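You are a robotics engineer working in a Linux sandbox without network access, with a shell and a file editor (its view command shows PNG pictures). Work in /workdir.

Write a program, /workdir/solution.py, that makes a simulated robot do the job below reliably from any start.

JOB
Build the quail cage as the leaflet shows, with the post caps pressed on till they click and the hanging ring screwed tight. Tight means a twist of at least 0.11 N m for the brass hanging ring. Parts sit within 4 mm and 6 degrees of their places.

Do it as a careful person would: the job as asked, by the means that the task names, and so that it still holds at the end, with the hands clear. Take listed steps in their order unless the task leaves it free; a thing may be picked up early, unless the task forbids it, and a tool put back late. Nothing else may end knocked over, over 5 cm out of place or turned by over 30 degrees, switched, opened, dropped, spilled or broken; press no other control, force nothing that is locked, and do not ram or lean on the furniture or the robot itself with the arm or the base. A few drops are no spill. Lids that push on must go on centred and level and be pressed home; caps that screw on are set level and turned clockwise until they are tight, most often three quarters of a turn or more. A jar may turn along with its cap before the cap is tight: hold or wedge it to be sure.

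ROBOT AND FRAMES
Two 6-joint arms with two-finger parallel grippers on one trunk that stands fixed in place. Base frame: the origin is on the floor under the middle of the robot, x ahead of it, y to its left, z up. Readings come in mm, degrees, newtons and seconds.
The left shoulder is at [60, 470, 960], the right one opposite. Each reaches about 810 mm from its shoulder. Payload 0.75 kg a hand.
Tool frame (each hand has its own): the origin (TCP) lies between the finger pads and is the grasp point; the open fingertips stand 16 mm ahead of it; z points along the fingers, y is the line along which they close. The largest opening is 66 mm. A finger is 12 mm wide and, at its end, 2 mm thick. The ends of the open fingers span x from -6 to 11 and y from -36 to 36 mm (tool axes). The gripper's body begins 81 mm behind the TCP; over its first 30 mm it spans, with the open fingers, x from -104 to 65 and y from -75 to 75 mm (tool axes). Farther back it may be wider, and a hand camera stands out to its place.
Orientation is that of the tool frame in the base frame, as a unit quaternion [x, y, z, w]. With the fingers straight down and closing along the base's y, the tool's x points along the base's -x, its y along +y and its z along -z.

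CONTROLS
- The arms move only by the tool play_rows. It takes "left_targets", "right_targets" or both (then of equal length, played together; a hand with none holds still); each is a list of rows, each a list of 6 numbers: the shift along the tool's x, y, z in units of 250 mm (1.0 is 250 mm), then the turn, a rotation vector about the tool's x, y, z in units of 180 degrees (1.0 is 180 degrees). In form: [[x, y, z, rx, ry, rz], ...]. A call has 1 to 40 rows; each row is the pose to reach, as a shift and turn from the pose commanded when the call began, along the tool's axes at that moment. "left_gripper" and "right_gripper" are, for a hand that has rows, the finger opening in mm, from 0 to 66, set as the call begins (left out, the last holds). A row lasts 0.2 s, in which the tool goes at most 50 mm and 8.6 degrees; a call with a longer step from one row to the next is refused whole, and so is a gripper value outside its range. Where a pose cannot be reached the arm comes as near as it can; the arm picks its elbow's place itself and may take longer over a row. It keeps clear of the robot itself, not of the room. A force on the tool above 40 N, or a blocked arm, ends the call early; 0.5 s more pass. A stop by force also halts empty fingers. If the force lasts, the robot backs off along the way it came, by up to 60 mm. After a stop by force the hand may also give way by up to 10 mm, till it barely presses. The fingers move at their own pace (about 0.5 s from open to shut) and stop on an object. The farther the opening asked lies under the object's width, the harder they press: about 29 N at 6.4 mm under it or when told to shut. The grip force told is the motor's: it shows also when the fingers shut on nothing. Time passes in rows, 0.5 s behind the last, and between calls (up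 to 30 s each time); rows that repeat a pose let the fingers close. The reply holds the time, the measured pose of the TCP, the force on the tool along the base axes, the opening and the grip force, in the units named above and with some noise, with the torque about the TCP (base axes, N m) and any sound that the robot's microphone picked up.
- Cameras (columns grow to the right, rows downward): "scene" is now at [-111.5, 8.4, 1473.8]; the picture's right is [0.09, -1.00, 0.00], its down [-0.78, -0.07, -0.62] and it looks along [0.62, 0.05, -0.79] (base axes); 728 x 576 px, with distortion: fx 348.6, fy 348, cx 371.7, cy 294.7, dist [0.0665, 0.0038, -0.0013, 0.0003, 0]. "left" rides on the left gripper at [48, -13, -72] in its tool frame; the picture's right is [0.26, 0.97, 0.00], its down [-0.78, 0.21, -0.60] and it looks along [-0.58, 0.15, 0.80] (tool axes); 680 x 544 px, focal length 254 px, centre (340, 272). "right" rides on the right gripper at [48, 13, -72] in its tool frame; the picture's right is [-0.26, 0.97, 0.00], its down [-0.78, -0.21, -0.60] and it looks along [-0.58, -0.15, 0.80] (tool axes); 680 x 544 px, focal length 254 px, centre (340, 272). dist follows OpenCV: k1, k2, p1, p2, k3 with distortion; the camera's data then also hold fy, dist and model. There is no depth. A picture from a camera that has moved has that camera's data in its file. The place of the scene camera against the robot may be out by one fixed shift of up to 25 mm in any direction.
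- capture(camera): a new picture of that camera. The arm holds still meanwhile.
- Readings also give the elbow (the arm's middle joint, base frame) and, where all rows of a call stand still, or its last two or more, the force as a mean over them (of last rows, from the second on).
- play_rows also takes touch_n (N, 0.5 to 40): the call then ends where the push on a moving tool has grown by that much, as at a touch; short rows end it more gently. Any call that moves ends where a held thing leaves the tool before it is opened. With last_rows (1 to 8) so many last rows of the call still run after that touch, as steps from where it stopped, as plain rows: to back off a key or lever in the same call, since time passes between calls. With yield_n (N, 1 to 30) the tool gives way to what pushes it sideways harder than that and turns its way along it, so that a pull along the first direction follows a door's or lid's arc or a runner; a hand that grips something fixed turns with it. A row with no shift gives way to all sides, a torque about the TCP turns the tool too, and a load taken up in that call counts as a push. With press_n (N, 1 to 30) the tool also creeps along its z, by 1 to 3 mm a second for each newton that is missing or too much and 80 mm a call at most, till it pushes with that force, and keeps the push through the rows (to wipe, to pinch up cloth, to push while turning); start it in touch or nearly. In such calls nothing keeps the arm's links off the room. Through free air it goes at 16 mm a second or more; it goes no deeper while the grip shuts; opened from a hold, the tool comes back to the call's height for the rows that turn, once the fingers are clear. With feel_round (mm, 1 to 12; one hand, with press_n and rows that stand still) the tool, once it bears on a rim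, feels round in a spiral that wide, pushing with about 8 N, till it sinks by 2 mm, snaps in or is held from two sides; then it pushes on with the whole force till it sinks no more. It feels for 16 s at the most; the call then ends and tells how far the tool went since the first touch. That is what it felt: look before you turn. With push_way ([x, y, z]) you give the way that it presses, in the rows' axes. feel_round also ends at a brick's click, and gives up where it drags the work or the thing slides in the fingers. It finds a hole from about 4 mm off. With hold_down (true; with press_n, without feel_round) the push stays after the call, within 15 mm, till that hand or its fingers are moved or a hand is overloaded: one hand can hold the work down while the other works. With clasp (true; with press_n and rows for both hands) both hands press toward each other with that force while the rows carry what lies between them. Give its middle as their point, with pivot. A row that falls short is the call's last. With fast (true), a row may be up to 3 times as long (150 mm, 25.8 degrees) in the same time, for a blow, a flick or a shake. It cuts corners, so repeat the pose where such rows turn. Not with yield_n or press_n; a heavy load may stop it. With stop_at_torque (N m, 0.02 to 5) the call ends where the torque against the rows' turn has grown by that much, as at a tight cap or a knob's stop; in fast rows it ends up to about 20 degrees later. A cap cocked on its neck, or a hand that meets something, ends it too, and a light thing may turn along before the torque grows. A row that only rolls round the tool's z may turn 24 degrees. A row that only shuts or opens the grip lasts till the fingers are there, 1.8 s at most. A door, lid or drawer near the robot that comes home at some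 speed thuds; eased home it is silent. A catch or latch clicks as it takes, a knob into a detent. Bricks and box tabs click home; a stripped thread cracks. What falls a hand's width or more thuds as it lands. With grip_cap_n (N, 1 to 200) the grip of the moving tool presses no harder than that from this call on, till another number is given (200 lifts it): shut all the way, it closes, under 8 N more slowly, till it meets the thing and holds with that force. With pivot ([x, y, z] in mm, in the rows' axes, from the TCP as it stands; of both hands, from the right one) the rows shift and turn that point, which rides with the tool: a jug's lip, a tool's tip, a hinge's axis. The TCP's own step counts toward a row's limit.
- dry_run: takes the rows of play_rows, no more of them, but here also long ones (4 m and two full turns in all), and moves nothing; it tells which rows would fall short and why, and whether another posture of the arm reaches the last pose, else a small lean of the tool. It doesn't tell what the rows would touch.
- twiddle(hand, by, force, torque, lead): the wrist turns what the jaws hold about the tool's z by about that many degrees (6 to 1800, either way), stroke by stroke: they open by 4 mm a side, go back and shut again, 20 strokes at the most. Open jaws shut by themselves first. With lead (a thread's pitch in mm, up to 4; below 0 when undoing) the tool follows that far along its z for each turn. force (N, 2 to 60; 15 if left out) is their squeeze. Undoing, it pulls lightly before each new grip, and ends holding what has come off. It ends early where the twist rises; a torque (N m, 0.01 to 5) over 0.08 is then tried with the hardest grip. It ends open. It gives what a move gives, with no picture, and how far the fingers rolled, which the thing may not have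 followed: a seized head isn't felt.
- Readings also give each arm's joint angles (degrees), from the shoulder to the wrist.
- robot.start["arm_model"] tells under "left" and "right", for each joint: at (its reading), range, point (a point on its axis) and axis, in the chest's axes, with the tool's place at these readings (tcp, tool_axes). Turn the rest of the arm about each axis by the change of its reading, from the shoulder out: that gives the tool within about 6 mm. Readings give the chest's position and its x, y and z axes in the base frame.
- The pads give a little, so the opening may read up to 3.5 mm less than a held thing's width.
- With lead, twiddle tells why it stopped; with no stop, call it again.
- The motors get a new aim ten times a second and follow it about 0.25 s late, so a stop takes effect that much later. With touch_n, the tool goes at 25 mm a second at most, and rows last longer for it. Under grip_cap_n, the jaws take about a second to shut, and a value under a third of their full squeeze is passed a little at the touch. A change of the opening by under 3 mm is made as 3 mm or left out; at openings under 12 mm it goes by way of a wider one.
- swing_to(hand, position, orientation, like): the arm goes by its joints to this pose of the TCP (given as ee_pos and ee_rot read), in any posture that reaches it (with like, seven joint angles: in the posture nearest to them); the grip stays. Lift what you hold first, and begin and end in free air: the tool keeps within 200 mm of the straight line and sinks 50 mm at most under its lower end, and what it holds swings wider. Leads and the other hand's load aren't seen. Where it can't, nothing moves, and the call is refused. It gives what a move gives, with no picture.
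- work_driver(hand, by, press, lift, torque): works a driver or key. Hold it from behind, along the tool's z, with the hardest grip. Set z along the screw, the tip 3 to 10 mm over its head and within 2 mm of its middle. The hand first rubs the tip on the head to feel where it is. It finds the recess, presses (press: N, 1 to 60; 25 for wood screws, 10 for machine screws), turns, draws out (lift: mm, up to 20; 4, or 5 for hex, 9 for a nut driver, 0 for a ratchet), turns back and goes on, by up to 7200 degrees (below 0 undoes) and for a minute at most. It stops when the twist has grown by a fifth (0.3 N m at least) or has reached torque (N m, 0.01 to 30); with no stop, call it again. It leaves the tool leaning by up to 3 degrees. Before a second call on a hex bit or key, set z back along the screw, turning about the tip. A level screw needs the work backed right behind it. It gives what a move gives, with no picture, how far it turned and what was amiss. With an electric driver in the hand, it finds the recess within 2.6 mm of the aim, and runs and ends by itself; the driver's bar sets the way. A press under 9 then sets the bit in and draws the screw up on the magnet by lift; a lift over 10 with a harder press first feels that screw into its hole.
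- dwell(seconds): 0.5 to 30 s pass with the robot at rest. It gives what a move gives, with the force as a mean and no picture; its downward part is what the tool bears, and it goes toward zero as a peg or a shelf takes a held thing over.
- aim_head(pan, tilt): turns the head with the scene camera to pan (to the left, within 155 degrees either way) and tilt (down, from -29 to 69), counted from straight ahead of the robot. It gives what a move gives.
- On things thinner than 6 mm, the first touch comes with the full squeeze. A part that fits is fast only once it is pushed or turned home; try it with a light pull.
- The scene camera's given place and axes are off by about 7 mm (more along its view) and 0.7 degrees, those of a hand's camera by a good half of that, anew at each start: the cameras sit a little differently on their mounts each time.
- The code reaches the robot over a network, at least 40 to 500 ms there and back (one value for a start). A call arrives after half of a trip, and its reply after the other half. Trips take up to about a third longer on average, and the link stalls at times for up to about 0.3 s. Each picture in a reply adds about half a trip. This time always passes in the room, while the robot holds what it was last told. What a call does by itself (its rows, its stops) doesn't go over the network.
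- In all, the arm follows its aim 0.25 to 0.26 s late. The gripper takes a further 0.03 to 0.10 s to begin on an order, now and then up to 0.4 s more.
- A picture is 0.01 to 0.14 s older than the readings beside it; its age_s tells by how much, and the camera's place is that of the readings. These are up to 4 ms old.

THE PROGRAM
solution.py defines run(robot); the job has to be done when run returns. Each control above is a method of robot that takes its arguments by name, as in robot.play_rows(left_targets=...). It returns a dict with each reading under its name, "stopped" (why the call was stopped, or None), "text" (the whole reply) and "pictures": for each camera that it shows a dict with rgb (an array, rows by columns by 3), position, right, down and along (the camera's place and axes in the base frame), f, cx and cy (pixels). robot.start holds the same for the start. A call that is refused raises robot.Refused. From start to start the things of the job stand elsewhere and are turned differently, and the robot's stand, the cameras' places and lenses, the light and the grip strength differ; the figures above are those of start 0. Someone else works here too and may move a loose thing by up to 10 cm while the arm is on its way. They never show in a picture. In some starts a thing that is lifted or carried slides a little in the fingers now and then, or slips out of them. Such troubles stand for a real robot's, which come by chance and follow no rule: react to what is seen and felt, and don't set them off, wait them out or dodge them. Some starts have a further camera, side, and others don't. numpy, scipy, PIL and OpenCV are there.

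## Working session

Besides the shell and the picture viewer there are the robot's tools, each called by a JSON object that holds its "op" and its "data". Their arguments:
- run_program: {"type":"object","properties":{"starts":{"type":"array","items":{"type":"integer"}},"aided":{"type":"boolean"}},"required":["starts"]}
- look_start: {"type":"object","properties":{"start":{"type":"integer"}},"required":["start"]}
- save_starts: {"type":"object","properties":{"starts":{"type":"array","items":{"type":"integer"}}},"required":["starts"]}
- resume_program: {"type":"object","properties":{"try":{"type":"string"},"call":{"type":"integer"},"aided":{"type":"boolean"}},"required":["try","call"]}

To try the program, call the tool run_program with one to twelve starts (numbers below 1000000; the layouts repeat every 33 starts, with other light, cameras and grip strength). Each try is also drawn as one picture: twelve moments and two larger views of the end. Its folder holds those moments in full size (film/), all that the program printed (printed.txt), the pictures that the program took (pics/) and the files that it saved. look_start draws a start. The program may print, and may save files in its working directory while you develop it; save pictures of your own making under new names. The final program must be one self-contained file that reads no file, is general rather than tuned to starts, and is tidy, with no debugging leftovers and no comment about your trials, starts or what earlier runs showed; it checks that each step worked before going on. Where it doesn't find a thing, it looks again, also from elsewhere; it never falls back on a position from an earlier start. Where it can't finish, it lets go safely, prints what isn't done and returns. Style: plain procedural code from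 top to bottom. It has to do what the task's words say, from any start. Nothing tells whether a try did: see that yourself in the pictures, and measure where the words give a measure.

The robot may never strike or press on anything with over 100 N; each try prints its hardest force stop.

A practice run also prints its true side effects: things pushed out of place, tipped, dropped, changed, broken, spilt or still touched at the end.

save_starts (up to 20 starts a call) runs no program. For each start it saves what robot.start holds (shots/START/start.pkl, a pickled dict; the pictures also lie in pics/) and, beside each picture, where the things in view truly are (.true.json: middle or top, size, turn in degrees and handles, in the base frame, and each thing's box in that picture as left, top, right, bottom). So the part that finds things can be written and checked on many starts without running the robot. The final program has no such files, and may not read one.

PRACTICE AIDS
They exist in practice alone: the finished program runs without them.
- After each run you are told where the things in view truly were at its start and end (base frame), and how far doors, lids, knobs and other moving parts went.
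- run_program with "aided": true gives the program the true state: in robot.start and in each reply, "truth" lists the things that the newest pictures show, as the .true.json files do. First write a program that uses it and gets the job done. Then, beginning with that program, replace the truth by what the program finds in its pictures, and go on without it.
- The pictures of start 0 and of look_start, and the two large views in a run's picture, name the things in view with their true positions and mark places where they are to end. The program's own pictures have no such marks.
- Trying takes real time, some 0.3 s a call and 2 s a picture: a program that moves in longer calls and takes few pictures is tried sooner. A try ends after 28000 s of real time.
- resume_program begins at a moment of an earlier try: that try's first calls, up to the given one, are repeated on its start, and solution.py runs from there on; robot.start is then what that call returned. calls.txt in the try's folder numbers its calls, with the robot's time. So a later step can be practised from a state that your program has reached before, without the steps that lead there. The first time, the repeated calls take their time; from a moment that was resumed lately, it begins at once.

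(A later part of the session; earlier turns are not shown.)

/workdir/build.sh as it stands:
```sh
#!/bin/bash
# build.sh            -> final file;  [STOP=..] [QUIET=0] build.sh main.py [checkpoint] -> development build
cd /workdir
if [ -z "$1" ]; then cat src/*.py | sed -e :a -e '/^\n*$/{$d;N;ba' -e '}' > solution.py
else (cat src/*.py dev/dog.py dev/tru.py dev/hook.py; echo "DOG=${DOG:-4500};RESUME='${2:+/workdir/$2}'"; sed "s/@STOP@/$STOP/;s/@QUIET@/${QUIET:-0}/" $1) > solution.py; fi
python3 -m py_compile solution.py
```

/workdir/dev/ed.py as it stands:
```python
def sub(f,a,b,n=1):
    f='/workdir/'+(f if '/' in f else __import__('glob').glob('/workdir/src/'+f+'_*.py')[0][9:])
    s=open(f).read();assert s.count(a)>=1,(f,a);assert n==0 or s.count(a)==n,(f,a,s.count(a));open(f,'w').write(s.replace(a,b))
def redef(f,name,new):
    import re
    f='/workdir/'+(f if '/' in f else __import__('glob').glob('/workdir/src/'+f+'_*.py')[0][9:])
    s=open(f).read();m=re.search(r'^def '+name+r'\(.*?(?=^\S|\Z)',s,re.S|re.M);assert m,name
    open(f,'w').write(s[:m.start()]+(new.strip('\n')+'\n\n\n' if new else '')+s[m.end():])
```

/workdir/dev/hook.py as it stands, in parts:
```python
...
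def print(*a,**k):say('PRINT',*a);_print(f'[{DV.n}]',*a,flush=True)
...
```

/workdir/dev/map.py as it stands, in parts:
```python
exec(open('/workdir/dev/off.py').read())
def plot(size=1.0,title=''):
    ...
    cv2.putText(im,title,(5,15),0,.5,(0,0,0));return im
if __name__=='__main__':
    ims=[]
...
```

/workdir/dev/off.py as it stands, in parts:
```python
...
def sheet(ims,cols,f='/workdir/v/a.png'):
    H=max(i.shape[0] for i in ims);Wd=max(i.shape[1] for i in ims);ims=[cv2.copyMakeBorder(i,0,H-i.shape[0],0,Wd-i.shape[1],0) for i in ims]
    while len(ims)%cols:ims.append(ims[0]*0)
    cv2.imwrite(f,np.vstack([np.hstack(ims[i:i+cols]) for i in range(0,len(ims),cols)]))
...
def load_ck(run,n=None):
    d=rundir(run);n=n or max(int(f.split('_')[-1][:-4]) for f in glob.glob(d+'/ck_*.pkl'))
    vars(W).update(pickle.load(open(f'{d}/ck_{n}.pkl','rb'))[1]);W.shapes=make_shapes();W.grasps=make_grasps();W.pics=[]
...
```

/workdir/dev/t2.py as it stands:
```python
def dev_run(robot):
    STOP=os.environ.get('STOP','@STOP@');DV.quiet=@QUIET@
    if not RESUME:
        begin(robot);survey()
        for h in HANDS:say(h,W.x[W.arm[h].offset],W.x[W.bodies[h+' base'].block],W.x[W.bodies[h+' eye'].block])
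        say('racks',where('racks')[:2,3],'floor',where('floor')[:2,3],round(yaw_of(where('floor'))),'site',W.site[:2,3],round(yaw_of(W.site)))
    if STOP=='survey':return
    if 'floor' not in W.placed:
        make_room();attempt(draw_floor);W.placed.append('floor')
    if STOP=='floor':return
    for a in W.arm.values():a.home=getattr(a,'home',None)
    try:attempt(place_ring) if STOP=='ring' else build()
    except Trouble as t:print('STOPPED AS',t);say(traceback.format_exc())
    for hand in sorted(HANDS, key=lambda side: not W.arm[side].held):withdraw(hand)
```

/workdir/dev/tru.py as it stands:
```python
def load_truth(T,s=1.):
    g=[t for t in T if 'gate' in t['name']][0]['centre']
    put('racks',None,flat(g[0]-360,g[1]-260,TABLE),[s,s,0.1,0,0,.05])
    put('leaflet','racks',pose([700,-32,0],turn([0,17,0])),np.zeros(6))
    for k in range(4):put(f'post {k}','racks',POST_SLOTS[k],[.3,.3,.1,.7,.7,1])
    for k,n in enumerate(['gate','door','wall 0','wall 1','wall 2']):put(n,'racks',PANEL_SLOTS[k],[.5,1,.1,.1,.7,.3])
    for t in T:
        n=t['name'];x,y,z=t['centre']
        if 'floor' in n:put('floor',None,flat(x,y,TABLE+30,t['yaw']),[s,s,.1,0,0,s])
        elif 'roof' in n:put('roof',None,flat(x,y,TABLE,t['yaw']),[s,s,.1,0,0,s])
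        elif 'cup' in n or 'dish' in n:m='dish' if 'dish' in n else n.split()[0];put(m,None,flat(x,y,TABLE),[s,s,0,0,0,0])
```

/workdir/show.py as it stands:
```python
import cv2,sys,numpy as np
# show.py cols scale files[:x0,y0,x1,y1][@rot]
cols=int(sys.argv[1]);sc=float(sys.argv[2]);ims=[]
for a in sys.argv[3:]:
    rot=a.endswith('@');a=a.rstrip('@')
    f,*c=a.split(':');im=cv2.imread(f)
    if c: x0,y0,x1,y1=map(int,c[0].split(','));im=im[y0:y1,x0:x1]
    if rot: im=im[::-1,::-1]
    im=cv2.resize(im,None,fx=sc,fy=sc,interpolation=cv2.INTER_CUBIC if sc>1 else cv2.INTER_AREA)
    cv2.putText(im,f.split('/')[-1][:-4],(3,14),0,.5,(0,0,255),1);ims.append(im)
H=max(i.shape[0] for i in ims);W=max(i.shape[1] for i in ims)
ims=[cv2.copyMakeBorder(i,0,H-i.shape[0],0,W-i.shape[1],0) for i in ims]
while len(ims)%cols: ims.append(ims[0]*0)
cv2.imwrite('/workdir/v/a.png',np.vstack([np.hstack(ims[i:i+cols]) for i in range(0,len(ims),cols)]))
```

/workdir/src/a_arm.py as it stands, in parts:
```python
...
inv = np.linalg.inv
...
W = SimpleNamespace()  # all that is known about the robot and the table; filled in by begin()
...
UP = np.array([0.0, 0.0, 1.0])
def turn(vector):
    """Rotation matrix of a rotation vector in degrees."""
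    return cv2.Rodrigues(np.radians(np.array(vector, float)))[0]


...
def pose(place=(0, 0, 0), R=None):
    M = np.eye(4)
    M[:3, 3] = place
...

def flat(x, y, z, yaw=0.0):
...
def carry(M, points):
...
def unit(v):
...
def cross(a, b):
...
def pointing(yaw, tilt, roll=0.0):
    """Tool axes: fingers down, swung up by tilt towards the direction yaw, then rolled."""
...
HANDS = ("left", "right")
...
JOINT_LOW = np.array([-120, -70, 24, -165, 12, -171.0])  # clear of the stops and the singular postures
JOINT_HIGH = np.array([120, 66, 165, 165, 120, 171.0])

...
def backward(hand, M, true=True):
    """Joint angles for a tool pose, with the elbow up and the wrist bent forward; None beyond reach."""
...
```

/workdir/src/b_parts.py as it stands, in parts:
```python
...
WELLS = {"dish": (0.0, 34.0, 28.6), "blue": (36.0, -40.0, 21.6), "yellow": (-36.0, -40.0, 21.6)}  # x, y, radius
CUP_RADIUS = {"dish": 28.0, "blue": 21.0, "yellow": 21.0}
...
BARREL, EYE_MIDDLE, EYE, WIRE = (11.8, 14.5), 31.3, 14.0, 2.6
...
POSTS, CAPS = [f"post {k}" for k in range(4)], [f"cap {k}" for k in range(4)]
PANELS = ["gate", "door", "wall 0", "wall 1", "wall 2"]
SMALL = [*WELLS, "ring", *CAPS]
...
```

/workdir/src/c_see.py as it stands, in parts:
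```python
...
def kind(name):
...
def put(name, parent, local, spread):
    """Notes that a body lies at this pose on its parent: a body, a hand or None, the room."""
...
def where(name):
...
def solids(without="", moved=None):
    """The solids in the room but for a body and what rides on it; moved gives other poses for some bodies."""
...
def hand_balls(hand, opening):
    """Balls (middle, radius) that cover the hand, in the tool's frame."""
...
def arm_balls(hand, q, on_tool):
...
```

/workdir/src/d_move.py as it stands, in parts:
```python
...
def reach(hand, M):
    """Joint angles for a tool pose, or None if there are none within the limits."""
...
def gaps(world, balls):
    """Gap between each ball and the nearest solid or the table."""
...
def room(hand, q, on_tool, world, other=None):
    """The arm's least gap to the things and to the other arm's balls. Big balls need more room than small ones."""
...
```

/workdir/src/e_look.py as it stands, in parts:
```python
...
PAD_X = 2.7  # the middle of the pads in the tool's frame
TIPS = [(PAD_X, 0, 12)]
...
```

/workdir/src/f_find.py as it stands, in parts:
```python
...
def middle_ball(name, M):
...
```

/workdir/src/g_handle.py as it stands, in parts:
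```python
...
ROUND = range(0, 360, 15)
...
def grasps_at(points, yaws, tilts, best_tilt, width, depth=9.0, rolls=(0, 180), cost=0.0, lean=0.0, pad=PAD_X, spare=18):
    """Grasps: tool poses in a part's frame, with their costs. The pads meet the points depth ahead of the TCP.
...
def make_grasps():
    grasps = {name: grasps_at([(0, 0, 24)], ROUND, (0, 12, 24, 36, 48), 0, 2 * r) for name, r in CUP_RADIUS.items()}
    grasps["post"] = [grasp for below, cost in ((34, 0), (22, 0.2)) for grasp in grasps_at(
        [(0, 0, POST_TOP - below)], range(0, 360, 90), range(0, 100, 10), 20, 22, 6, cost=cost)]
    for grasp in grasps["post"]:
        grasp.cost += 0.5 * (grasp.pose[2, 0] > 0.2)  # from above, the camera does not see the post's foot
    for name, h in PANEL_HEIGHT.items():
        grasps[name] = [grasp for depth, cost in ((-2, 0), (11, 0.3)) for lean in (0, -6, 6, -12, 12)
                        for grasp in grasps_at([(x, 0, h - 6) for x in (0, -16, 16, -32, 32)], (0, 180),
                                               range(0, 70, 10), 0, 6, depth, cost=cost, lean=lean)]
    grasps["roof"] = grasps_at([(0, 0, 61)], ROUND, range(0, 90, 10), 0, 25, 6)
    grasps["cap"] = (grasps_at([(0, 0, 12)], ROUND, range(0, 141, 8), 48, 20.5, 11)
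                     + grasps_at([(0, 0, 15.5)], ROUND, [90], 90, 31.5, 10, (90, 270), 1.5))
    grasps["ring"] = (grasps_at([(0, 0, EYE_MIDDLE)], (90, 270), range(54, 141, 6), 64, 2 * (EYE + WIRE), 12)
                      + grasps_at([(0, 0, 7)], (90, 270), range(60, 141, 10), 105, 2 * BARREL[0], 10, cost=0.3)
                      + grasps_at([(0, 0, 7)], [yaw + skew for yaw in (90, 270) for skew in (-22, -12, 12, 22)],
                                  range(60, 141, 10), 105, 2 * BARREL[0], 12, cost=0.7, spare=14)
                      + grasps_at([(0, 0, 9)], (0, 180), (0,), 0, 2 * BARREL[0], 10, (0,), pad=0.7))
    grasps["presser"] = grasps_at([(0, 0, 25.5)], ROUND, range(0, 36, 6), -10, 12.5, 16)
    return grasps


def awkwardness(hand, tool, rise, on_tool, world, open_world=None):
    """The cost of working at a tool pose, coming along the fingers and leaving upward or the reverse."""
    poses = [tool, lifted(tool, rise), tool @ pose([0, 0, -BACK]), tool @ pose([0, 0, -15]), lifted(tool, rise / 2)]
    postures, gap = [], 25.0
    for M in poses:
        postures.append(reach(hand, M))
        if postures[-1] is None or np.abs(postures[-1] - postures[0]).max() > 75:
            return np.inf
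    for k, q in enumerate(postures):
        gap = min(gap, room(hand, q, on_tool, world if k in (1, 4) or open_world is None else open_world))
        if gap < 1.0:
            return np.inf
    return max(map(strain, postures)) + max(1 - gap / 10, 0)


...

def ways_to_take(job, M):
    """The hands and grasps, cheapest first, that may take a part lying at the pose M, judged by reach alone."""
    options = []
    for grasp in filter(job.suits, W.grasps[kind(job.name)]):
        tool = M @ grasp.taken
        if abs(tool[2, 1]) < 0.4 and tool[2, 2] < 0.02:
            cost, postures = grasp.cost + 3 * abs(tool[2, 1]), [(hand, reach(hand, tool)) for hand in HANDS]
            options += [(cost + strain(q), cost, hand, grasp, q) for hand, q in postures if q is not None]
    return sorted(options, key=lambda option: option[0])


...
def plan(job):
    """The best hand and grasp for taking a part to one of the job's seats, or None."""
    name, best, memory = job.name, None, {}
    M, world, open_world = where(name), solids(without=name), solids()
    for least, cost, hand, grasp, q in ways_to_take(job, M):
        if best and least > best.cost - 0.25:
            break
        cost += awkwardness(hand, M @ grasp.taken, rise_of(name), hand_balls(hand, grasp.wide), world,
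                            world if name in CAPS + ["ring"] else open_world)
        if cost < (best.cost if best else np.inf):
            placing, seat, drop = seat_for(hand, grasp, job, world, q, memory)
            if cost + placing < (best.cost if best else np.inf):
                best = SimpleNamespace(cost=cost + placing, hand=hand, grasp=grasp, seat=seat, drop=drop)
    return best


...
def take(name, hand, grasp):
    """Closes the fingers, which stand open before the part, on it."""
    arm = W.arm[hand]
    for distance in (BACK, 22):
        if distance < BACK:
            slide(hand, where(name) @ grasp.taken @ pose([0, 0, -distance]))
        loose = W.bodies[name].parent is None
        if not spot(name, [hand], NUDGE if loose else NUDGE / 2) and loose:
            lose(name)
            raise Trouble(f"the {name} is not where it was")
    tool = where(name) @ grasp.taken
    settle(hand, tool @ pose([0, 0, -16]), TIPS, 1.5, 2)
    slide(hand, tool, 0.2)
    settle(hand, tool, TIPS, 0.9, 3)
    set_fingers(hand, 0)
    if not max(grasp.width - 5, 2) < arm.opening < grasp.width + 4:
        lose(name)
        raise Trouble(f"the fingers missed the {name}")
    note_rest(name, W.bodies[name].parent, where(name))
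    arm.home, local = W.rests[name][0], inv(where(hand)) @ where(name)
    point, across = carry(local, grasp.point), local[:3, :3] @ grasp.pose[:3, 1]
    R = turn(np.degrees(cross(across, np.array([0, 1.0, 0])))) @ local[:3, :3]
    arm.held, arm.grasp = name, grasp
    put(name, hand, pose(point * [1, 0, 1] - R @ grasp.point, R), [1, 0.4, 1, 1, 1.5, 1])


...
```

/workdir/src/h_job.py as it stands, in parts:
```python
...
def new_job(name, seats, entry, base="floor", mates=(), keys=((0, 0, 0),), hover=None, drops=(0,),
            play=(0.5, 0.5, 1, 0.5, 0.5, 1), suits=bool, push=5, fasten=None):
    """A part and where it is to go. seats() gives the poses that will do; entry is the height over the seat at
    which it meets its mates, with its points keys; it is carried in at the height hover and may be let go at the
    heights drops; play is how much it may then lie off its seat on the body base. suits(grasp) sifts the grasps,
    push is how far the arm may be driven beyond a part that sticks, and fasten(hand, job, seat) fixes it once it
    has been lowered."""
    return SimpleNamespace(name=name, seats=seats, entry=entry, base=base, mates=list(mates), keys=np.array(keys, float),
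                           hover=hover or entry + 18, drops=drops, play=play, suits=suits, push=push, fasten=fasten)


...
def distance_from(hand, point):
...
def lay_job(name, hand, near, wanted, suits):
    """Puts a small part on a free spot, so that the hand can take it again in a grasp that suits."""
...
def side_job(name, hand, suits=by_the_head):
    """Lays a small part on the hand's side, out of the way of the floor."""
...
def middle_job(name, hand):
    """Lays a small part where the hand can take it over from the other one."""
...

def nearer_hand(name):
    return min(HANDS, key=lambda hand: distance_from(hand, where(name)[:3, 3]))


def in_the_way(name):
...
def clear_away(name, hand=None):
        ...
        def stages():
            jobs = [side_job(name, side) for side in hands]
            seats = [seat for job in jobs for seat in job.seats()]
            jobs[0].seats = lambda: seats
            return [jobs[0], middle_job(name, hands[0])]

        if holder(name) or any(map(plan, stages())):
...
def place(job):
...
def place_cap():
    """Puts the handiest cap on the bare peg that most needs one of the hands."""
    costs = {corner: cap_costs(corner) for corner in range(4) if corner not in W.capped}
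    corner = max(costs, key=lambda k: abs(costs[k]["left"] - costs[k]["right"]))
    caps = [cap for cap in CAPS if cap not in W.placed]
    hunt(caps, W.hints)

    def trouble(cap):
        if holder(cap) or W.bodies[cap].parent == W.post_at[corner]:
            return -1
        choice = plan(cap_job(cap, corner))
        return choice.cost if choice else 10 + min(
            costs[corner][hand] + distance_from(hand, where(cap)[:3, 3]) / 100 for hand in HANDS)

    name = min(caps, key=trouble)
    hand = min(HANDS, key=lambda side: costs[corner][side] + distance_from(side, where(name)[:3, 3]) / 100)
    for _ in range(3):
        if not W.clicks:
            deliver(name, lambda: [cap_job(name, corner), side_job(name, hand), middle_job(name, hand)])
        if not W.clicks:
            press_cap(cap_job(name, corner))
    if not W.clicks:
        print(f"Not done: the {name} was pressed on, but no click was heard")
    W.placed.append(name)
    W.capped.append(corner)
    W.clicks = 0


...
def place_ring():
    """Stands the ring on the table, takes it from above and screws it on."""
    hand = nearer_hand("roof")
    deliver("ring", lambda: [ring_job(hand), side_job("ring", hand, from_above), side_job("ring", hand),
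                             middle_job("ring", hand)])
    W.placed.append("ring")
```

```bash
cd /workdir && cat > dev/lay.py <<'E'
import glob
def layout_cks():
    out={}
    for d in sorted(glob.glob('/workdir/runs/012_*')+glob.glob('/workdir/runs/014_*')+glob.glob('/workdir/runs/019_*')+glob.glob('/workdir/runs/020_*')):
        out[int(d.split('start')[-1])%33]=min(glob.glob(d+'/ck_*.pkl'),key=lambda f:int(f.split('_')[-1][:-4]))
    return out
E
cat > dev/p4.py <<'E'
exec(open('/workdir/dev/off.py').read());exec(open('/workdir/dev/lay.py').read());exec(open('/workdir/dev/map.py').read().split("if __name__")[0].split('\n',1)[1])
ims=[]
def best(name):
    M,world=where(name),solids(without=name);b=(np.inf,None)
    for least,cost,hand,g,q in ways_to_take(SimpleNamespace(name=name,suits=bool),M):
        if least>b[0]:break
        c=cost+awkwardness(hand,M@g.taken,35,hand_balls(hand,g.wide),world)
        if c<b[0]:b=(c,g)
    return b
for L,f in sorted(layout_cks().items()):
    load_ck(f.split('/')[-2],int(f.split('_')[-1][:-4]));o=[]
    keep={n:W.bodies[n].present for n in W.bodies}
    for n in SMALL+['roof']:
        for m in POSTS+PANELS+['floor','roof']:W.bodies[m].present=n in WELLS or m==n
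        b=best(n);p=middle_ball(n,where(n))[0,:3]
        if b[0]>2:o.append('%s(%.0f,%.0f)d%.0f:%.1f'%(n.replace(' ',''),p[0],p[1],min(distance_from(h,p) for h in HANDS),b[0]))
    for n in keep:W.bodies[n].present=keep[n]
    if o:print(L,where('racks')[:2,3].round(),*o,flush=True)
    if any('inf' in a for a in o):ims.append(plot(.6,str(L)))
sheet(ims,2)
E
timeout 550 python3 dev/p4.py | head -40
```

```text
0 [-2. 90.] cap3(647,-103)d692:inf
6 [-5. 92.] cap0(631,-243)d614:2.7
7 [54. 91.] ring(704,436)d645:inf
11 [ -4. 128.] cap3(672,-98)d716:inf
15 [-3. 96.] cap0(648,-162)d664:2.3
21 [ -7. 145.] cap3(490,14)d627:2.7
24 [48. 84.] cap3(593,-54)d676:inf
25 [ 1. 37.] ring(685,382)d631:2.9 cap3(637,-167)d652:inf
26 [ 0. 90.] blue(665,233)d650:inf
29 [-5. -8.] cap2(608,-135)d642:inf
```

View /workdir/v/a.png

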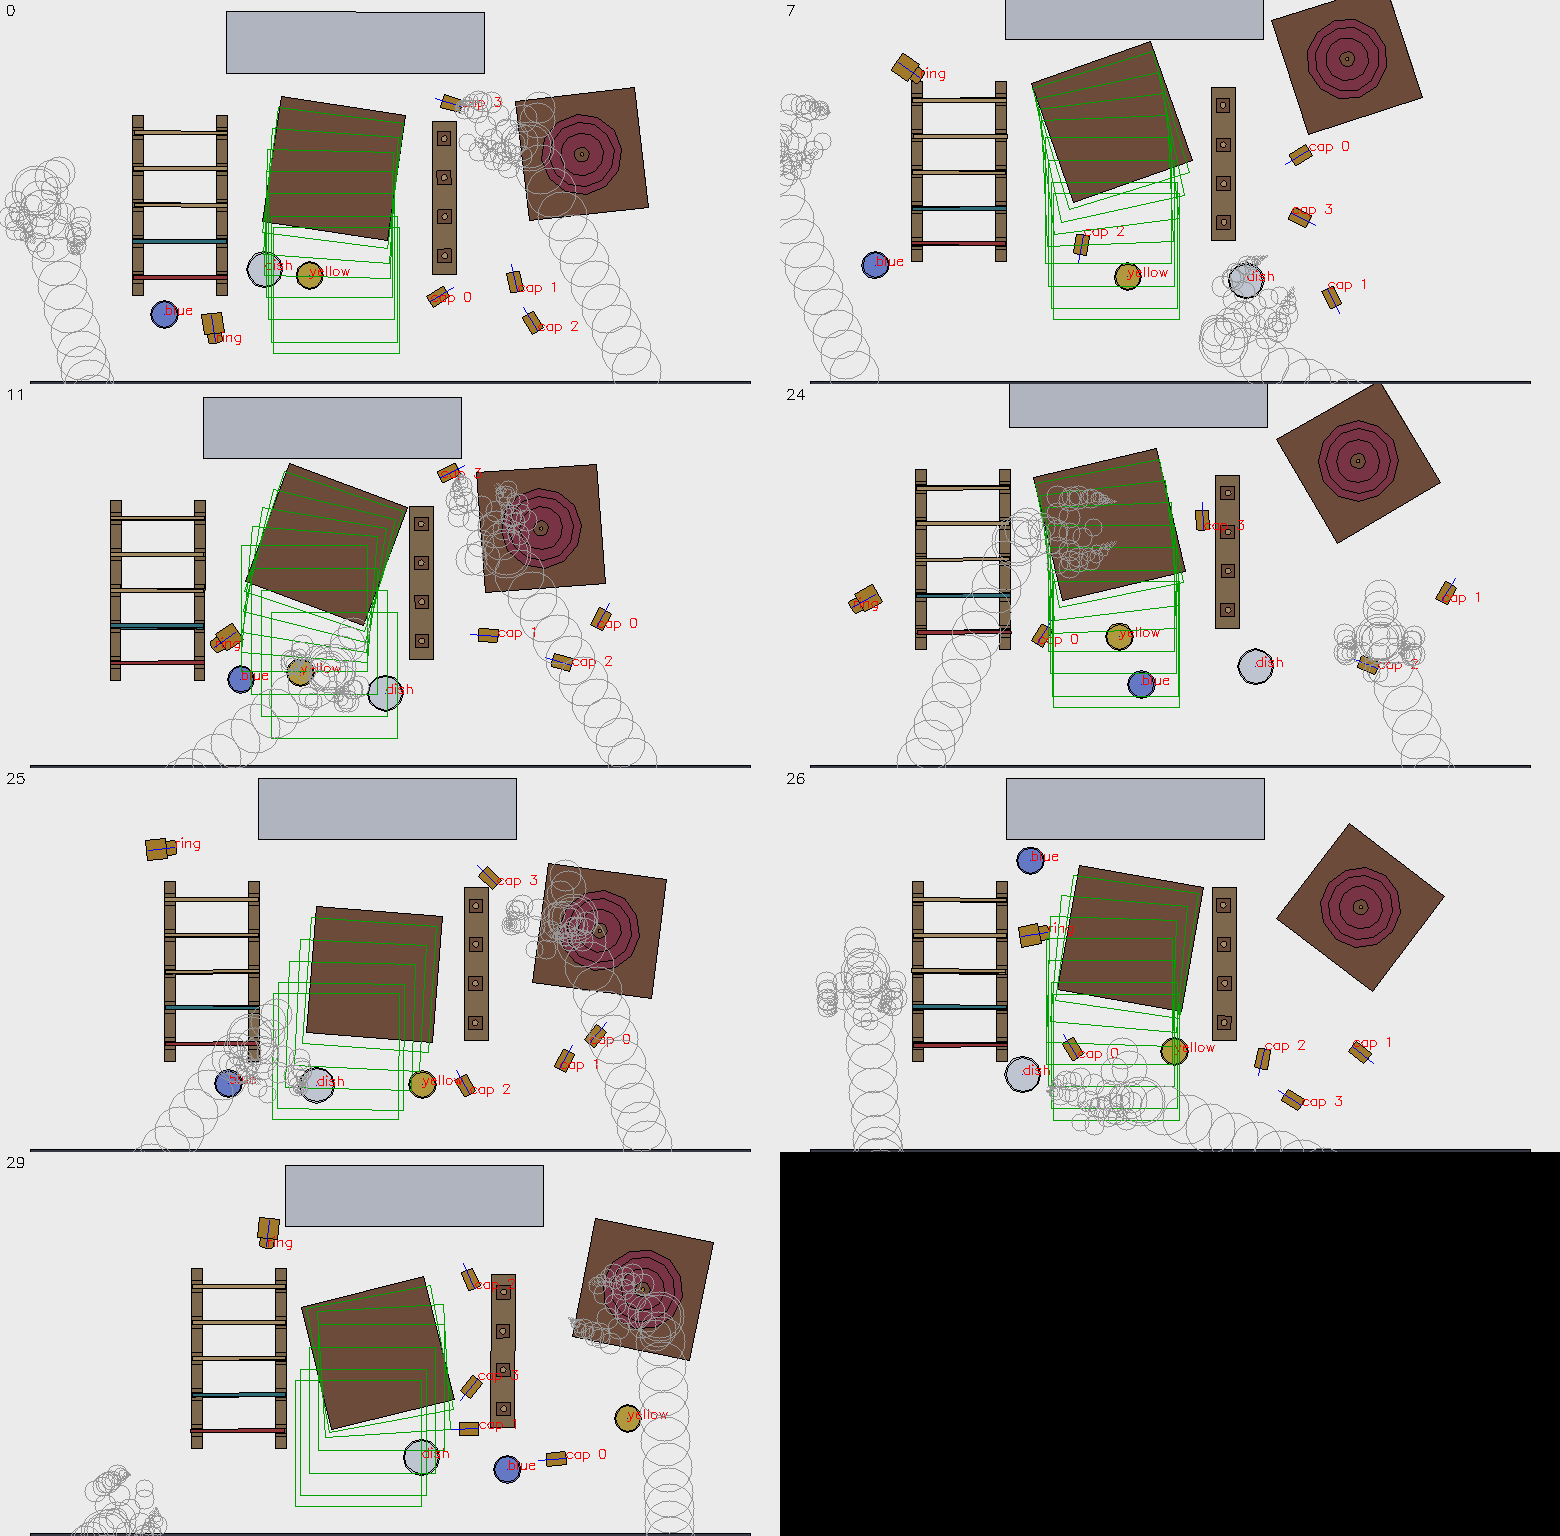

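```bash
cd /workdir && cat > dev/p5.py <<'E'
exec(open('/workdir/dev/off.py').read());exec(open('/workdir/dev/lay.py').read())
CK=layout_cks()
def L(k):
    f=CK[k];load_ck(f.split('/')[-2],int(f.split('_')[-1][:-4]))
def best(name,G,lim=.4):
    M,world=where(name),solids(without=name);out=[]
    for g in G:
        tool=M@g.taken
        if abs(tool[2,1])<lim and tool[2,2]<.02:
            for h in HANDS:
                q=reach(h,tool)
                if q is not None:
                    on=hand_balls(h,g.wide);a=awkwardness(h,tool,35,on,world);out.append((a+3*abs(tool[2,1]),round(float(min(room(h,q,on,world),room(h,backward(h,tool@pose([0,0,-15])),on,world))),1),round(np.degrees(np.arcsin(tool[2,1]))),round(np.degrees(np.arccos(-tool[2,2]))),round(q[1])))
    ok=[o for o in out if o[0]<np.inf]
    return 'n%d ok%d '%(len(out),len(ok))+(str(min(ok)[1:]) if ok else 'gap %s'%(max(o[1] for o in out) if out else None))
def skewed(G,skews,point):
    out=[]
    for g in G:
        for s in skews:
            h=SimpleNamespace(**vars(g));P=g.pose@pose([PAD_X,0,0]);ax=unit(cross(UP,g.pose[:3,1]))
            h.taken=pose(point)@pose(R=turn(s*ax))@pose(-np.array(point))@g.pose;out.append(h)
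    return out
if __name__=='__main__':
  for k,n in ((0,'cap 3'),(11,'cap 3'),(24,'cap 3'),(25,'cap 3'),(29,'cap 2')):
    L(k)
    for m in POSTS+PANELS+['floor','roof']:W.bodies[m].present=False
    for hi in (66,69):
        JOINT_HIGH[1]=hi;print(k,n,'hi',hi)
        A=grasps_at([(0,0,12)],ROUND,range(0,141,8),48,20.5,11)
        B=grasps_at([(0,0,12),(0,0,6),(0,0,17)],ROUND,range(0,161,8),48,20.5,13,spare=11)
        C=grasps_at([(0,0,15.5)],ROUND,[90],90,31.5,12,(90,270),spare=11)
        D=skewed(grasps_at([(0,0,13)],ROUND,range(0,161,8),48,23,12.5,spare=13),(-25,25),(0,0,13))
        print('   A',best(n,A),'| B',best(n,B),'| B.6',best(n,B,.6),'| C',best(n,C,.6),'| D',best(n,D),flush=True)
E
timeout 550 python3 dev/p5.py | head -40
```

```text
0 cap 3 hi 66
   A n5 ok0 gap -5.6 | B n17 ok0 gap -1.9 | B.6 n44 ok0 gap -1.9 | C n0 ok0 gap None | D n20 ok0 gap -1.7
0 cap 3 hi 69
   A n6 ok0 gap -5.6 | B n28 ok0 gap -1.9 | B.6 n64 ok0 gap -1.9 | C n0 ok0 gap None | D n27 ok0 gap 0.8
11 cap 3 hi 66
   A n0 ok0 gap None | B n0 ok0 gap None | B.6 n0 ok0 gap None | C n0 ok0 gap None | D n0 ok0 gap None
11 cap 3 hi 69
   A n0 ok0 gap None | B n0 ok0 gap None | B.6 n0 ok0 gap None | C n1 ok1 (1.9, 4, 45, 69) | D n0 ok0 gap None
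24 cap 3 hi 66
   A n10 ok0 gap -9.0 | B n47 ok0 gap -5.2 | B.6 n71 ok0 gap -5.2 | C n0 ok0 gap None | D n24 ok0 gap -2.8
24 cap 3 hi 69
   A n12 ok0 gap -8.7 | B n68 ok0 gap -5.1 | B.6 n95 ok0 gap -5.1 | C n0 ok0 gap None | D n27 ok0 gap -2.8
25 cap 3 hi 66
   A n22 ok0 gap -6.9 | B n109 ok0 gap -2.5 | B.6 n170 ok0 gap -1.7 | C n0 ok0 gap None | D n56 ok0 gap -0.5
25 cap 3 hi 69
   A n23 ok0 gap -6.9 | B n113 ok0 gap -2.5 | B.6 n180 ok0 gap -1.6 | C n0 ok0 gap None | D n66 ok0 gap -0.5
29 cap 2 hi 66
   A n20 ok0 gap -0.0 | B n93 ok28 (2.7, 0, 26, 58) | B.6 n171 ok28 (2.7, 0, 26, 58) | C n0 ok0 gap None | D n84 ok17 (1.9, -2, 26, 58)
29 cap 2 hi 69
   A n21 ok0 gap -0.0 | B n95 ok30 (2.7, 0, 26, 58) | B.6 n176 ok30 (2.7, 0, 26, 58) | C n0 ok0 gap None | D n87 ok18 (1.9, -2, 26, 58)
```

```bash
cd /workdir && cat > dev/p6.py <<'E'
exec(open('/workdir/dev/p5.py').read().split("if __name__")[0])
JOINT_HIGH[1]=68.5
def slim(G,by):
    for g in G:g.wide-=by
    return G
def worst(name,G):
    M,world=where(name),solids(without=name);o=[]
    for g in G:
        tool=M@g.taken
        for h in HANDS:
            q=reach(h,tool)
            if q is not None and abs(tool[2,1])<.4:
                b=arm_balls(h,q,hand_balls(h,g.wide));b[:,3]*=1.12;gp=gaps(world,b);o.append((round(float(gp.min()),1),int(gp.argmin()),tool[:3,2].round(2).tolist(),tool[:3,0].round(2).tolist(),round(q[1],1)))
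    return sorted(o)[::-1][:3]
for k,n in ((0,'cap 3'),(11,'cap 3'),(24,'cap 3'),(25,'cap 3'),(29,'cap 2')):
    L(k)
    for m in POSTS+PANELS+['floor','roof']:W.bodies[m].present=False
    B=slim(grasps_at([(0,0,7),(0,0,16)],ROUND,range(24,161,8),48,20.5,13,spare=8),5)
    C=slim(grasps_at([(0,0,15.5)],range(0,360,8),[90],90,31.5,13,(90,270),spare=8),5)
    D=slim(skewed(grasps_at([(0,0,13)],ROUND,range(24,161,8),48,23,13,spare=9),(-25,25),(0,0,13)),5)
    print(k,'B',best(n,B),'| C',best(n,C,.6),'| D',best(n,D),flush=True)
L(26);W.bodies['floor'].present=False
G=grasps_at([(0, 0, 24)], range(0,360,8), range(0,50,3), 0, 42);print(26,best('blue',G),*worst('blue',G),sep='\n')
L(7)
for m in POSTS+PANELS+['floor','roof']:W.bodies[m].present=False
for sk in (0,25,40,50):
    G=grasps_at([(0, 0, EYE_MIDDLE)], (90, 270), range(30, 151, 6), 64, 2 * (EYE + WIRE), 13,spare=8);H=[]
    for g in G:
        for s in {sk,-sk}:h=SimpleNamespace(**vars(g));h.taken=pose(g.point)@pose(R=turn([0,s,0]))@pose(-g.point)@g.pose;H.append(h)
    print(7,sk,best('ring',slim(H,5)),worst('ring',H)[:1])
G=slim(grasps_at([(0, 0, 7),(0,0,11)], range(0,360,10), range(60, 141, 10), 105, 2 * BARREL[0], 13,spare=8),5);print('barrel',best('ring',G),worst('ring',G)[:1])
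E
timeout 550 python3 dev/p6.py | head -40
```

```text
0 B n17 ok0 gap -1.1 | C n0 ok0 gap None | D n27 ok0 gap 0.8
11 B n0 ok0 gap None | C n4 ok1 (3.3, -4, 48, 68) | D n0 ok0 gap None
24 B n43 ok0 gap -3.1 | C n0 ok0 gap None | D n26 ok0 gap -2.6
25 B n75 ok0 gap -1.5 | C n0 ok0 gap None | D n63 ok0 gap -0.9
29 B n63 ok24 (5.3, 0, 26, 58) | C n0 ok0 gap None | D n86 ok27 (5.6, -2, 26, 59)
26
n265 ok0 gap -0.7
(0.5, 40, [0.31, -0.04, -0.95], [-0.94, 0.13, -0.31], np.float64(64.6))
(0.0, 42, [0.25, -0.07, -0.97], [-0.93, 0.27, -0.26], np.float64(68.2))
(-0.8, 42, [0.3, -0.09, -0.95], [-0.91, 0.26, -0.31], np.float64(64.0))
7 0 n0 ok0 gap None []
7 25 n12 ok2 (1.1, 6, 17, 66) [(1.1, 16, [0.29, 0.05, -0.96], [0.81, 0.52, 0.27], np.float64(66.0))]
7 40 n8 ok0 gap -0.0 [(-0.0, 16, [0.34, -0.07, -0.94], [0.9, 0.32, 0.3], np.float64(62.4))]
7 50 n4 ok0 gap -0.8 [(-0.8, 1, [0.36, -0.15, -0.92], [-0.93, -0.17, -0.33], np.float64(63.0))]
barrel n34 ok0 gap -1.2 [(-1.2, 24, [0.23, -0.26, -0.94], [0.52, 0.85, -0.11], np.float64(66.2))]
```

```bash
cd /workdir && cat > /tmp/a.py <<'E'
exec(open('/workdir/dev/p6.py').read().split("for k,n in")[0])
for k,n in ((0,'cap 3'),(24,'cap 3'),(25,'cap 3')):
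    L(k)
    for m in POSTS+PANELS+['floor','roof']:W.bodies[m].present=False
    M=inv(where('racks'))@where(n);print(k,'base',M[:3,3].round(),'tip',carry(M,[0,0,31.5]).round(), 'rack x 365..620 y -200..-160')
    B=slim(grasps_at([(0,0,7),(0,0,16),(0,0,20)],range(0,360,8),range(24,161,8),48,20.5,13,spare=8),5)
    print(*worst(n,B),sep='\n')
    D=slim(skewed(grasps_at([(0,0,13),(0,0,18)],ROUND,range(24,161,8),48,23,13,spare=9),(-40,-25,25,40),(0,0,15)),5)
    print('D',*worst(n,D),sep='\n')
E
timeout 550 python3 /tmp/a.py | head -40; python3 show.py 2 1 runs/019_start44/film.png >/dev/null; ls runs/016_start7/pics | head -3
```

```text
0 base [ 645. -208.   10.] tip [ 654. -178.   12.] rack x 365..620 y -200..-160
(1.0, 6, [0.31, 0.7, -0.64], [-0.09, -0.65, -0.76], np.float64(66.5))
(0.8, 23, [0.3, 0.61, -0.74], [0.13, 0.74, 0.66], np.float64(66.7))
(0.8, 6, [0.3, 0.61, -0.74], [-0.13, -0.74, -0.66], np.float64(66.9))
D
(3.2, 0, [0.32, 0.45, -0.83], [0.79, 0.36, 0.5], np.float64(67.7))
(2.5, 17, [0.43, 0.5, -0.75], [-0.73, -0.29, -0.61], np.float64(64.8))
(2.5, 0, [0.43, 0.5, -0.75], [0.73, 0.29, 0.61], np.float64(64.2))
24 base [ 529. -140.   10.] tip [ 561. -138.   12.] rack x 365..620 y -200..-160
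(-3.1, 23, [0.56, 0.02, -0.83], [-0.83, -0.03, -0.56], np.float64(68.3))
(-3.1, 6, [0.56, 0.02, -0.83], [0.83, 0.03, 0.56], np.float64(67.5))
(-3.9, 6, [0.43, 0.15, -0.89], [0.9, -0.02, 0.43], np.float64(66.2))
D
(-0.4, 21, [0.52, 0.2, -0.83], [-0.55, -0.67, -0.5], np.float64(64.7))
(-1.4, 4, [0.61, 0.07, -0.79], [0.66, 0.51, 0.55], np.float64(66.2))
(-1.4, 4, [0.59, 0.29, -0.75], [0.47, 0.64, 0.61], np.float64(60.1))
25 base [ 625. -214.   10.] tip [ 647. -191.   12.] rack x 365..620 y -200..-160
(-0.7, 20, [0.12, 0.49, -0.86], [0.71, 0.57, 0.42], np.float64(66.5))
(-0.8, 5, [0.12, 0.49, -0.86], [-0.71, -0.57, -0.42], np.float64(67.9))
(-1.4, 19, [0.12, 0.49, -0.86], [0.71, 0.57, 0.42], np.float64(63.0))
D
(4.1, 22, [0.29, 0.07, -0.96], [0.95, 0.08, 0.29], np.float64(65.7))
(4.0, 7, [0.29, 0.07, -0.96], [-0.95, -0.08, -0.29], np.float64(67.4))
(3.1, 17, [0.24, 0.25, -0.94], [-0.97, -0.02, -0.25], np.float64(64.3))
1000_left.json
1000_left.png
1002_left.json
```

```bash
cd /workdir && cp -r src /tmp/src_bak1 && python3 - <<'E'
exec(open('/workdir/dev/ed.py').read())
redef('g','grasps_at','''def grasps_at(points, yaws, tilts, best_tilt, width, depth=9.0, rolls=(0, 180), cost=0.0, leans=(0,), pad=PAD_X):
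    """Grasps: tool poses in a part's frame, with their costs. The pads meet the points depth ahead of the TCP.
    A grasp may be taken with a lean to the side; the part then swings into line with the pads. The fingers come
    opened wide, need room for the opening girth, and leave ajar."""
    return [SimpleNamespace(pose=pose(point, R) @ pose([-pad, 0, -depth]), point=point, width=width, least=width - 5,
                            taken=pose(point, turn(lean * flat(0, 0, 0, yaw)[:3, 0]) @ R) @ pose([-pad, 0, -depth]),
                            wide=min(width + 18, 66), girth=min(width + 18, 66), ajar=min(width + 13, 66),
                            cost=cost + abs(tilt - best_tilt) / 60 + abs(point[0]) / 40 + abs(lean) / 12)
            for point in np.array(points, float) for yaw in yaws for tilt in tilts for lean in leans
            for R in [pointing(yaw, tilt, roll) for roll in rolls]]
''')
sub('g','''    grasps = {name: grasps_at([(0, 0, 24)], ROUND, (0, 12, 24, 36, 48), 0, 2 * r) for name, r in CUP_RADIUS.items()}''',
'''    grasps = {name: grasps_at([(0, 0, 24)], ROUND, (0, 10, 18, 24, 36, 48), 0, 2 * r, leans=(0, -9, 9))
              for name, r in CUP_RADIUS.items()}''')
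sub('g','''        grasps[name] = [grasp for depth, cost in ((-2, 0), (11, 0.3)) for lean in (0, -6, 6, -12, 12)
                        for grasp in grasps_at([(x, 0, h - 6) for x in (0, -16, 16, -32, 32)], (0, 180),
                                               range(0, 70, 10), 0, 6, depth, cost=cost, lean=lean)]''',
'''        grasps[name] = [grasp for depth, cost in ((-2, 0), (11, 0.3))
                        for grasp in grasps_at([(x, 0, h - 6) for x in (0, -16, 16, -32, 32)], (0, 180),
                                               range(0, 70, 10), 0, 6, depth, cost=cost, leans=(0, -6, 6, -12, 12))]''')
sub('g','''                      + grasps_at([(0, 0, 7)], [yaw + skew for yaw in (90, 270) for skew in (-22, -12, 12, 22)],
                                  range(60, 141, 10), 105, 2 * BARREL[0], 12, cost=0.7, spare=14)
''','')
sub('g','''def awkwardness(''','''def pinches(name, hand):
    """Shallow, narrow grasps from all sides, for a cap or the ring that lies where the proper ones have no room.
    The best are those under which the part does not widen beyond the pads."""
    M, world, grasps = where(name), solids(without=name), []
    hull, points = W.shapes[kind(name)].hull, [(0, 0, z) for z in ((6, 10, EYE_MIDDLE) if name == "ring" else (8, 13, 18))]
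    for grasp in grasps_at(carry(M, points), ROUND, range(0, 57, 7), 0, 0, 13, leans=(0, -10, 10, -20, 20)):
        if reach(hand, grasp.taken) is not None:
            x, y, z = carry(inv(grasp.taken) @ M, hull).T
            under, near = (y[(np.abs(x - PAD_X) < 6 + more) & (z < 16 + more)] for more in (0, 3))
            tool, width = grasp.taken @ pose([0, (near.min() + near.max()) / 2, 0]), np.ptp(under)
            wide, balls = np.ptp(near) + 7, hand_balls(hand, np.ptp(near) + 7)
            gap = gaps(world, np.c_[carry(tool, balls[:, :3]), balls[:, 3]]).min()
            grasps.append(SimpleNamespace(
                pose=inv(M) @ tool, taken=inv(M) @ tool, point=carry(inv(M) @ tool, TIPS[0]), width=width, least=12,
                wide=wide, girth=wide - 14, ajar=wide + 6, cost=0.4 * (np.ptp(near) - width) + 0.5 * max(2 - gap, 0)))
    return grasps


def awkwardness(''')
sub('g','for grasp in filter(job.suits, W.grasps[kind(job.name)]):','for grasp in filter(job.suits, grasps or W.grasps[kind(job.name)]):')
sub('g','def ways_to_take(job, M):','def ways_to_take(job, M, grasps=None):')
sub('g','''    for least, cost, hand, grasp, q in ways_to_take(job, M):
        if best''','''    for least, cost, hand, grasp, q in ways_to_take(job, M, job.grasps and job.grasps()):
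        if best''')
sub('g','hand_balls(hand, grasp.wide), world,','hand_balls(hand, grasp.girth), world,')
sub('g','max(grasp.width - 5, 2) < arm.opening','max(grasp.least, 2) < arm.opening')
sub('h','suits=suits, push=push, fasten=fasten)','suits=suits, push=push, fasten=fasten,\n                           grasps=None)')
sub('h','''def nearer_hand(name):''','''def rescue_job(name):
    """Brings a cap or the ring out of a far or narrow place."""
    hand = nearer_hand(name)
    job = lay_job(name, hand, where(name)[:3, 3], lambda place: distance_from(hand, place) < 540, bool)
    job.grasps = lambda: pinches(name, hand)
    return job


def nearer_hand(name):''')
sub('a','JOINT_HIGH = np.array([120, 66,','JOINT_HIGH = np.array([120, 68.5,')
E
cat > dev/p6.py <<'E'
exec(open('/workdir/dev/p5.py').read().split("if __name__")[0])
for k,n in ((0,'cap 3'),(11,'cap 3'),(24,'cap 3'),(25,'cap 3'),(29,'cap 2'),(7,'ring'),(25,'ring'),(22,'ring')):
    L(k);t=time.time()
    for m in POSTS+PANELS+['roof']:W.bodies[m].present=False
    put('floor',None,W.site,np.zeros(6))
    c=plan(rescue_job(n));M=where(n)
    if c:
        tool=M@c.grasp.taken;b=hand_balls(c.hand,c.grasp.wide);g=gaps(solids(without=n),np.c_[carry(tool,b[:,:3]),b[:,3]])
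        print(k,n,'cost %.1f/%.1f w%.0f wide%.0f gap %.1f@%d'%(c.cost,c.grasp.cost,c.grasp.width,c.grasp.wide,g.min(),g.argmin()),'y',c.grasp.pose[:3,1],'z',tool[:3,2],'lean %.2f'%tool[2,1],c.grasp.point,reach(c.hand,tool)[1].round(1),'%.0fs'%(time.time()-t))
    else:print(k,n,None)
L(26);W.bodies['floor'].present=False;print(best('blue',W.grasps['blue']))
E
timeout 550 python3 dev/p6.py | head -40
```

```text
0 cap 3 cost 2.5/0.2 w32 wide39 gap 3.3@7 y [0.06 0.53 0.85] z [ 0.55  0.15 -0.82] lean -0.00 [-1.08 -1.76 14.12] 67.6 3s
11 cap 3 cost 2.4/0.0 w33 wide40 gap 6.6@1 y [-0.06 -0.32 -0.94] z [ 0.53  0.53 -0.66] lean -0.00 [-0.86 -1.88 14.89] 67.7 2s
24 cap 3 cost 3.1/0.0 w33 wide40 gap 2.8@16 y [-0.11 -0.29  0.95] z [ 0.27  0.41 -0.87] lean 0.17 [-0.5   0.62 14.43] 66.0 2s
25 cap 3 cost 1.7/0.0 w33 wide40 gap 5.6@22 y [-0.06 -0.49 -0.87] z [ 0.45 -0.12 -0.88] lean 0.00 [-1.14 -1.65 14.2 ] 63.9 3s
29 cap 2 cost 1.0/0.0 w21 wide28 gap 4.2@23 y [-0.01  0.99 -0.1 ] z [ 0.41  0.23 -0.88] lean -0.00 [-0.91  0.11 17.58] 56.6 7s
7 ring cost 1.9/0.0 w48 wide55 gap 3.2@1 y [0.57 0.22 0.79] z [ 0.47 -0.   -0.88] lean 0.00 [-4.12 -0.94 24.59] 58.0 2s
25 ring cost 1.4/0.0 w27 wide34 gap 6.9@0 y [ 0.9  -0.27 -0.34] z [ 0.37 -0.33 -0.87] lean -0.17 [-0.06  1.05  6.27] 57.0 4s
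22 ring cost 0.4/0.0 w26 wide33 gap 9.9@0 y [ 0.97 -0.06 -0.22] z [ 0.41 -0.41 -0.82] lean 0.00 [-0.15  0.96  6.38] 58.1 2s
n149 ok1 (1.8, 9, 20, 66)
```

```bash
cd /workdir && python3 - <<'E'
exec(open('/workdir/dev/ed.py').read())
redef('g','pinches','''def pinches(name, hand):
    """Shallow, narrow grasps from all sides, for a cap or the ring that lies where the proper ones have no room.
    The best are those that meet the part with the middle of both pads."""
    M, world, grasps = where(name), solids(without=name), []
    points = carry(M, [(0, 0, z) for z in ((6, 10, EYE_MIDDLE) if name == "ring" else (8, 12, 15, 18))])
    for grasp in grasps_at(points, range(0, 360, 10), range(0, 57, 7), 0, 0, 12.5, leans=(0, -10, 10, -20, 20)):
        if reach(hand, grasp.taken) is not None:
            x, y, z = carry(inv(grasp.taken) @ M, W.shapes[kind(name)].hull).T
            near, miss = (np.abs(x - PAD_X) < 9) & (z < 19), np.hypot(np.abs(x - PAD_X).clip(1.5) - 1.5, z.clip(12) - 12)
            ends = y[near].min(), y[near].max()
            tool, width = grasp.taken @ pose([0, np.mean(ends), 0]), np.ptp(ends)
            balls = hand_balls(hand, width + 8)
            gap = gaps(world, np.c_[carry(tool, balls[:, :3]), balls[:, 3]]).min()
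            cost = 0.4 * sum(miss[near & (np.abs(y - end) < 0.15)].min() for end in ends) + 0.5 * max(2 - gap, 0)
            grasps.append(SimpleNamespace(pose=inv(M) @ tool, taken=inv(M) @ tool, point=carry(inv(M) @ tool, TIPS[0]),
                                          width=width, least=12, wide=width + 8, girth=width - 6, ajar=width + 13, cost=cost))
    return grasps
''')
E
timeout 550 python3 dev/p6.py | head -40
```

```text
0 cap 3 cost 4.8/1.5 w28 wide36 gap 2.2@7 y [-0.14  0.82  0.55] z [ 0.35  0.48 -0.81] lean 0.17 [-0.1  -1.85 13.44] 68.1 4s
11 cap 3 cost 2.9/0.0 w33 wide41 gap 5.7@49 y [-0.06 -0.41 -0.91] z [ 0.53  0.64 -0.56] lean -0.00 [-0.5  -1.96 14.64] 67.9 3s
24 cap 3 cost 5.5/2.4 w33 wide41 gap 1.5@4 y [-0.11 -0.37  0.92] z [ 0.3   0.39 -0.87] lean 0.17 [-0.02  1.23 14.36] 65.2 3s
25 cap 3 cost 3.5/1.6 w33 wide41 gap 6.6@0 y [-0.06 -0.42 -0.91] z [ 0.44 -0.16 -0.88] lean 0.00 [-0.68 -1.42 14.37] 66.2 4s
29 cap 2 cost 1.4/0.3 w22 wide30 gap 4.0@23 y [0.   1.   0.07] z [ 0.44  0.16 -0.88] lean -0.00 [-0.46 -0.09 17.79] 57.2 4s
7 ring cost 2.5/0.1 w33 wide41 gap 2.8@0 y [-0.97 -0.07 -0.25] z [ 0.36  0.3  -0.88] lean 0.00 [ 0.06  0.36 30.96] 65.1 3s
25 ring cost 1.9/0.0 w24 wide32 gap 6.7@0 y [ 0.98 -0.19 -0.02] z [ 0.22 -0.32 -0.92] lean -0.17 [0.09 0.49 6.04] 64.1 4s
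22 ring cost 1.5/0.6 w24 wide32 gap 9.3@1 y [-1.   -0.01 -0.03] z [ 0.38 -0.65 -0.66] lean 0.00 [0.04 0.42 6.28] 63.1 3s
n149 ok1 (1.8, 9, 20, 66)
```

```bash
cd /workdir && python3 - <<'E'
exec(open('/workdir/dev/ed.py').read())
sub('h','''side_job(name, hand), middle_job(name, hand)])
        if not W.clicks:''','''side_job(name, hand), middle_job(name, hand),
                                   rescue_job(name)])
        if not W.clicks:''')
sub('h','''                             middle_job("ring", hand)])''','''                             middle_job("ring", hand), rescue_job("ring")])''')
sub('h','''            return [jobs[0], middle_job(name, hands[0])]
''','''            return [jobs[0], middle_job(name, hands[0])] + [rescue_job(name)] * (name not in WELLS and in_the_way(name))
''')
E
STOP=ring DOG=2500 ./build.sh dev/t2.py runs/014_start7/ck_676.pkl
```

```text
(no output)
```

{"op": "resume_program", "data": {"try": "014_start7", "call": 676, "aided": true}}

```text
start 7: the program ran to its end; ended at 1359 s after 106 calls; force stops 0; side effects: none; picture: runs/021_start7/film.png
truly, at the start (base frame, mm): cage floor middle [613.0, 96.0, 748.0], turned 109.0 degrees; yellow seed cup middle [355.0, 68.0, 749.0], turned 24.0 degrees; blue grit cup middle [377.0, 490.0, 749.0], turned 118.0 degrees; white sand dish middle [348.0, -128.0, 749.0], turned -36.0 degrees; grooved corner post middle [445.0, -90.0, 828.0], turned -90.0 degrees; grooved corner post middle [510.0, -90.0, 828.0], turned -90.0 degrees; grooved corner post middle [575.0, -90.0, 828.0], turned -90.0 degrees; grooved corner post middle [640.0, -90.0, 828.0], turned -90.0 degrees; red feeding gate middle [410.0, 350.0, 762.0], turned -90.0 degrees; teal cage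 door middle [470.0, 350.0, 785.0], turned -90.0 degrees; barred wall panel middle [530.0, 350.0, 808.0], turned -90.0 degrees; barred wall panel middle [590.0, 350.0, 808.0], turned -90.0 degrees; barred wall panel middle [650.0, 350.0, 808.0], turned -90.0 degrees; domed cage roof middle [715.0, -297.0, 775.0], turned 107.0 degrees; brass post cap middle [408.0, 143.0, 744.0], turned -9.0 degrees; brass post cap middle [556.0, -219.0, 744.0], turned -58.0 degrees
truly, at the end (base frame, mm): cage floor middle [391.0, 90.0, 748.0], turned 87.0 degrees; white sand dish middle [356.0, 91.0, 765.0], turned 51.0 degrees; grooved corner post middle [480.0, 170.0, 839.0], turned -93.0 degrees; grooved corner post middle [310.0, 179.0, 839.0], turned -3.0 degrees; grooved corner post middle [471.0, 0.0, 839.0], turned -3.0 degrees; grooved corner post middle [301.0, 9.0, 839.0], turned -93.0 degrees; barred wall panel middle [394.0, 175.0, 832.0], turned 177.0 degrees; barred wall panel middle [305.0, 94.0, 832.0], turned -93.0 degrees; domed cage roof middle [390.0, 90.0, 945.0], turned 178.0 degrees; brass post cap middle [430.0, 553.0, 744.0], turned 134.0 degrees; brass post cap middle [556.0, -219.0, 744.0], turned -58.0 degrees; brass post cap middle [320.0, -268.0, 744.0], turned 25.0 degrees; brass post cap middle [453.0, -217.0, 744.0], turned 63.0 degrees; brass hanging ring middle [390.0, 90.0, 1000.0], turned 79.0 degrees
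[782] FINISHED
```

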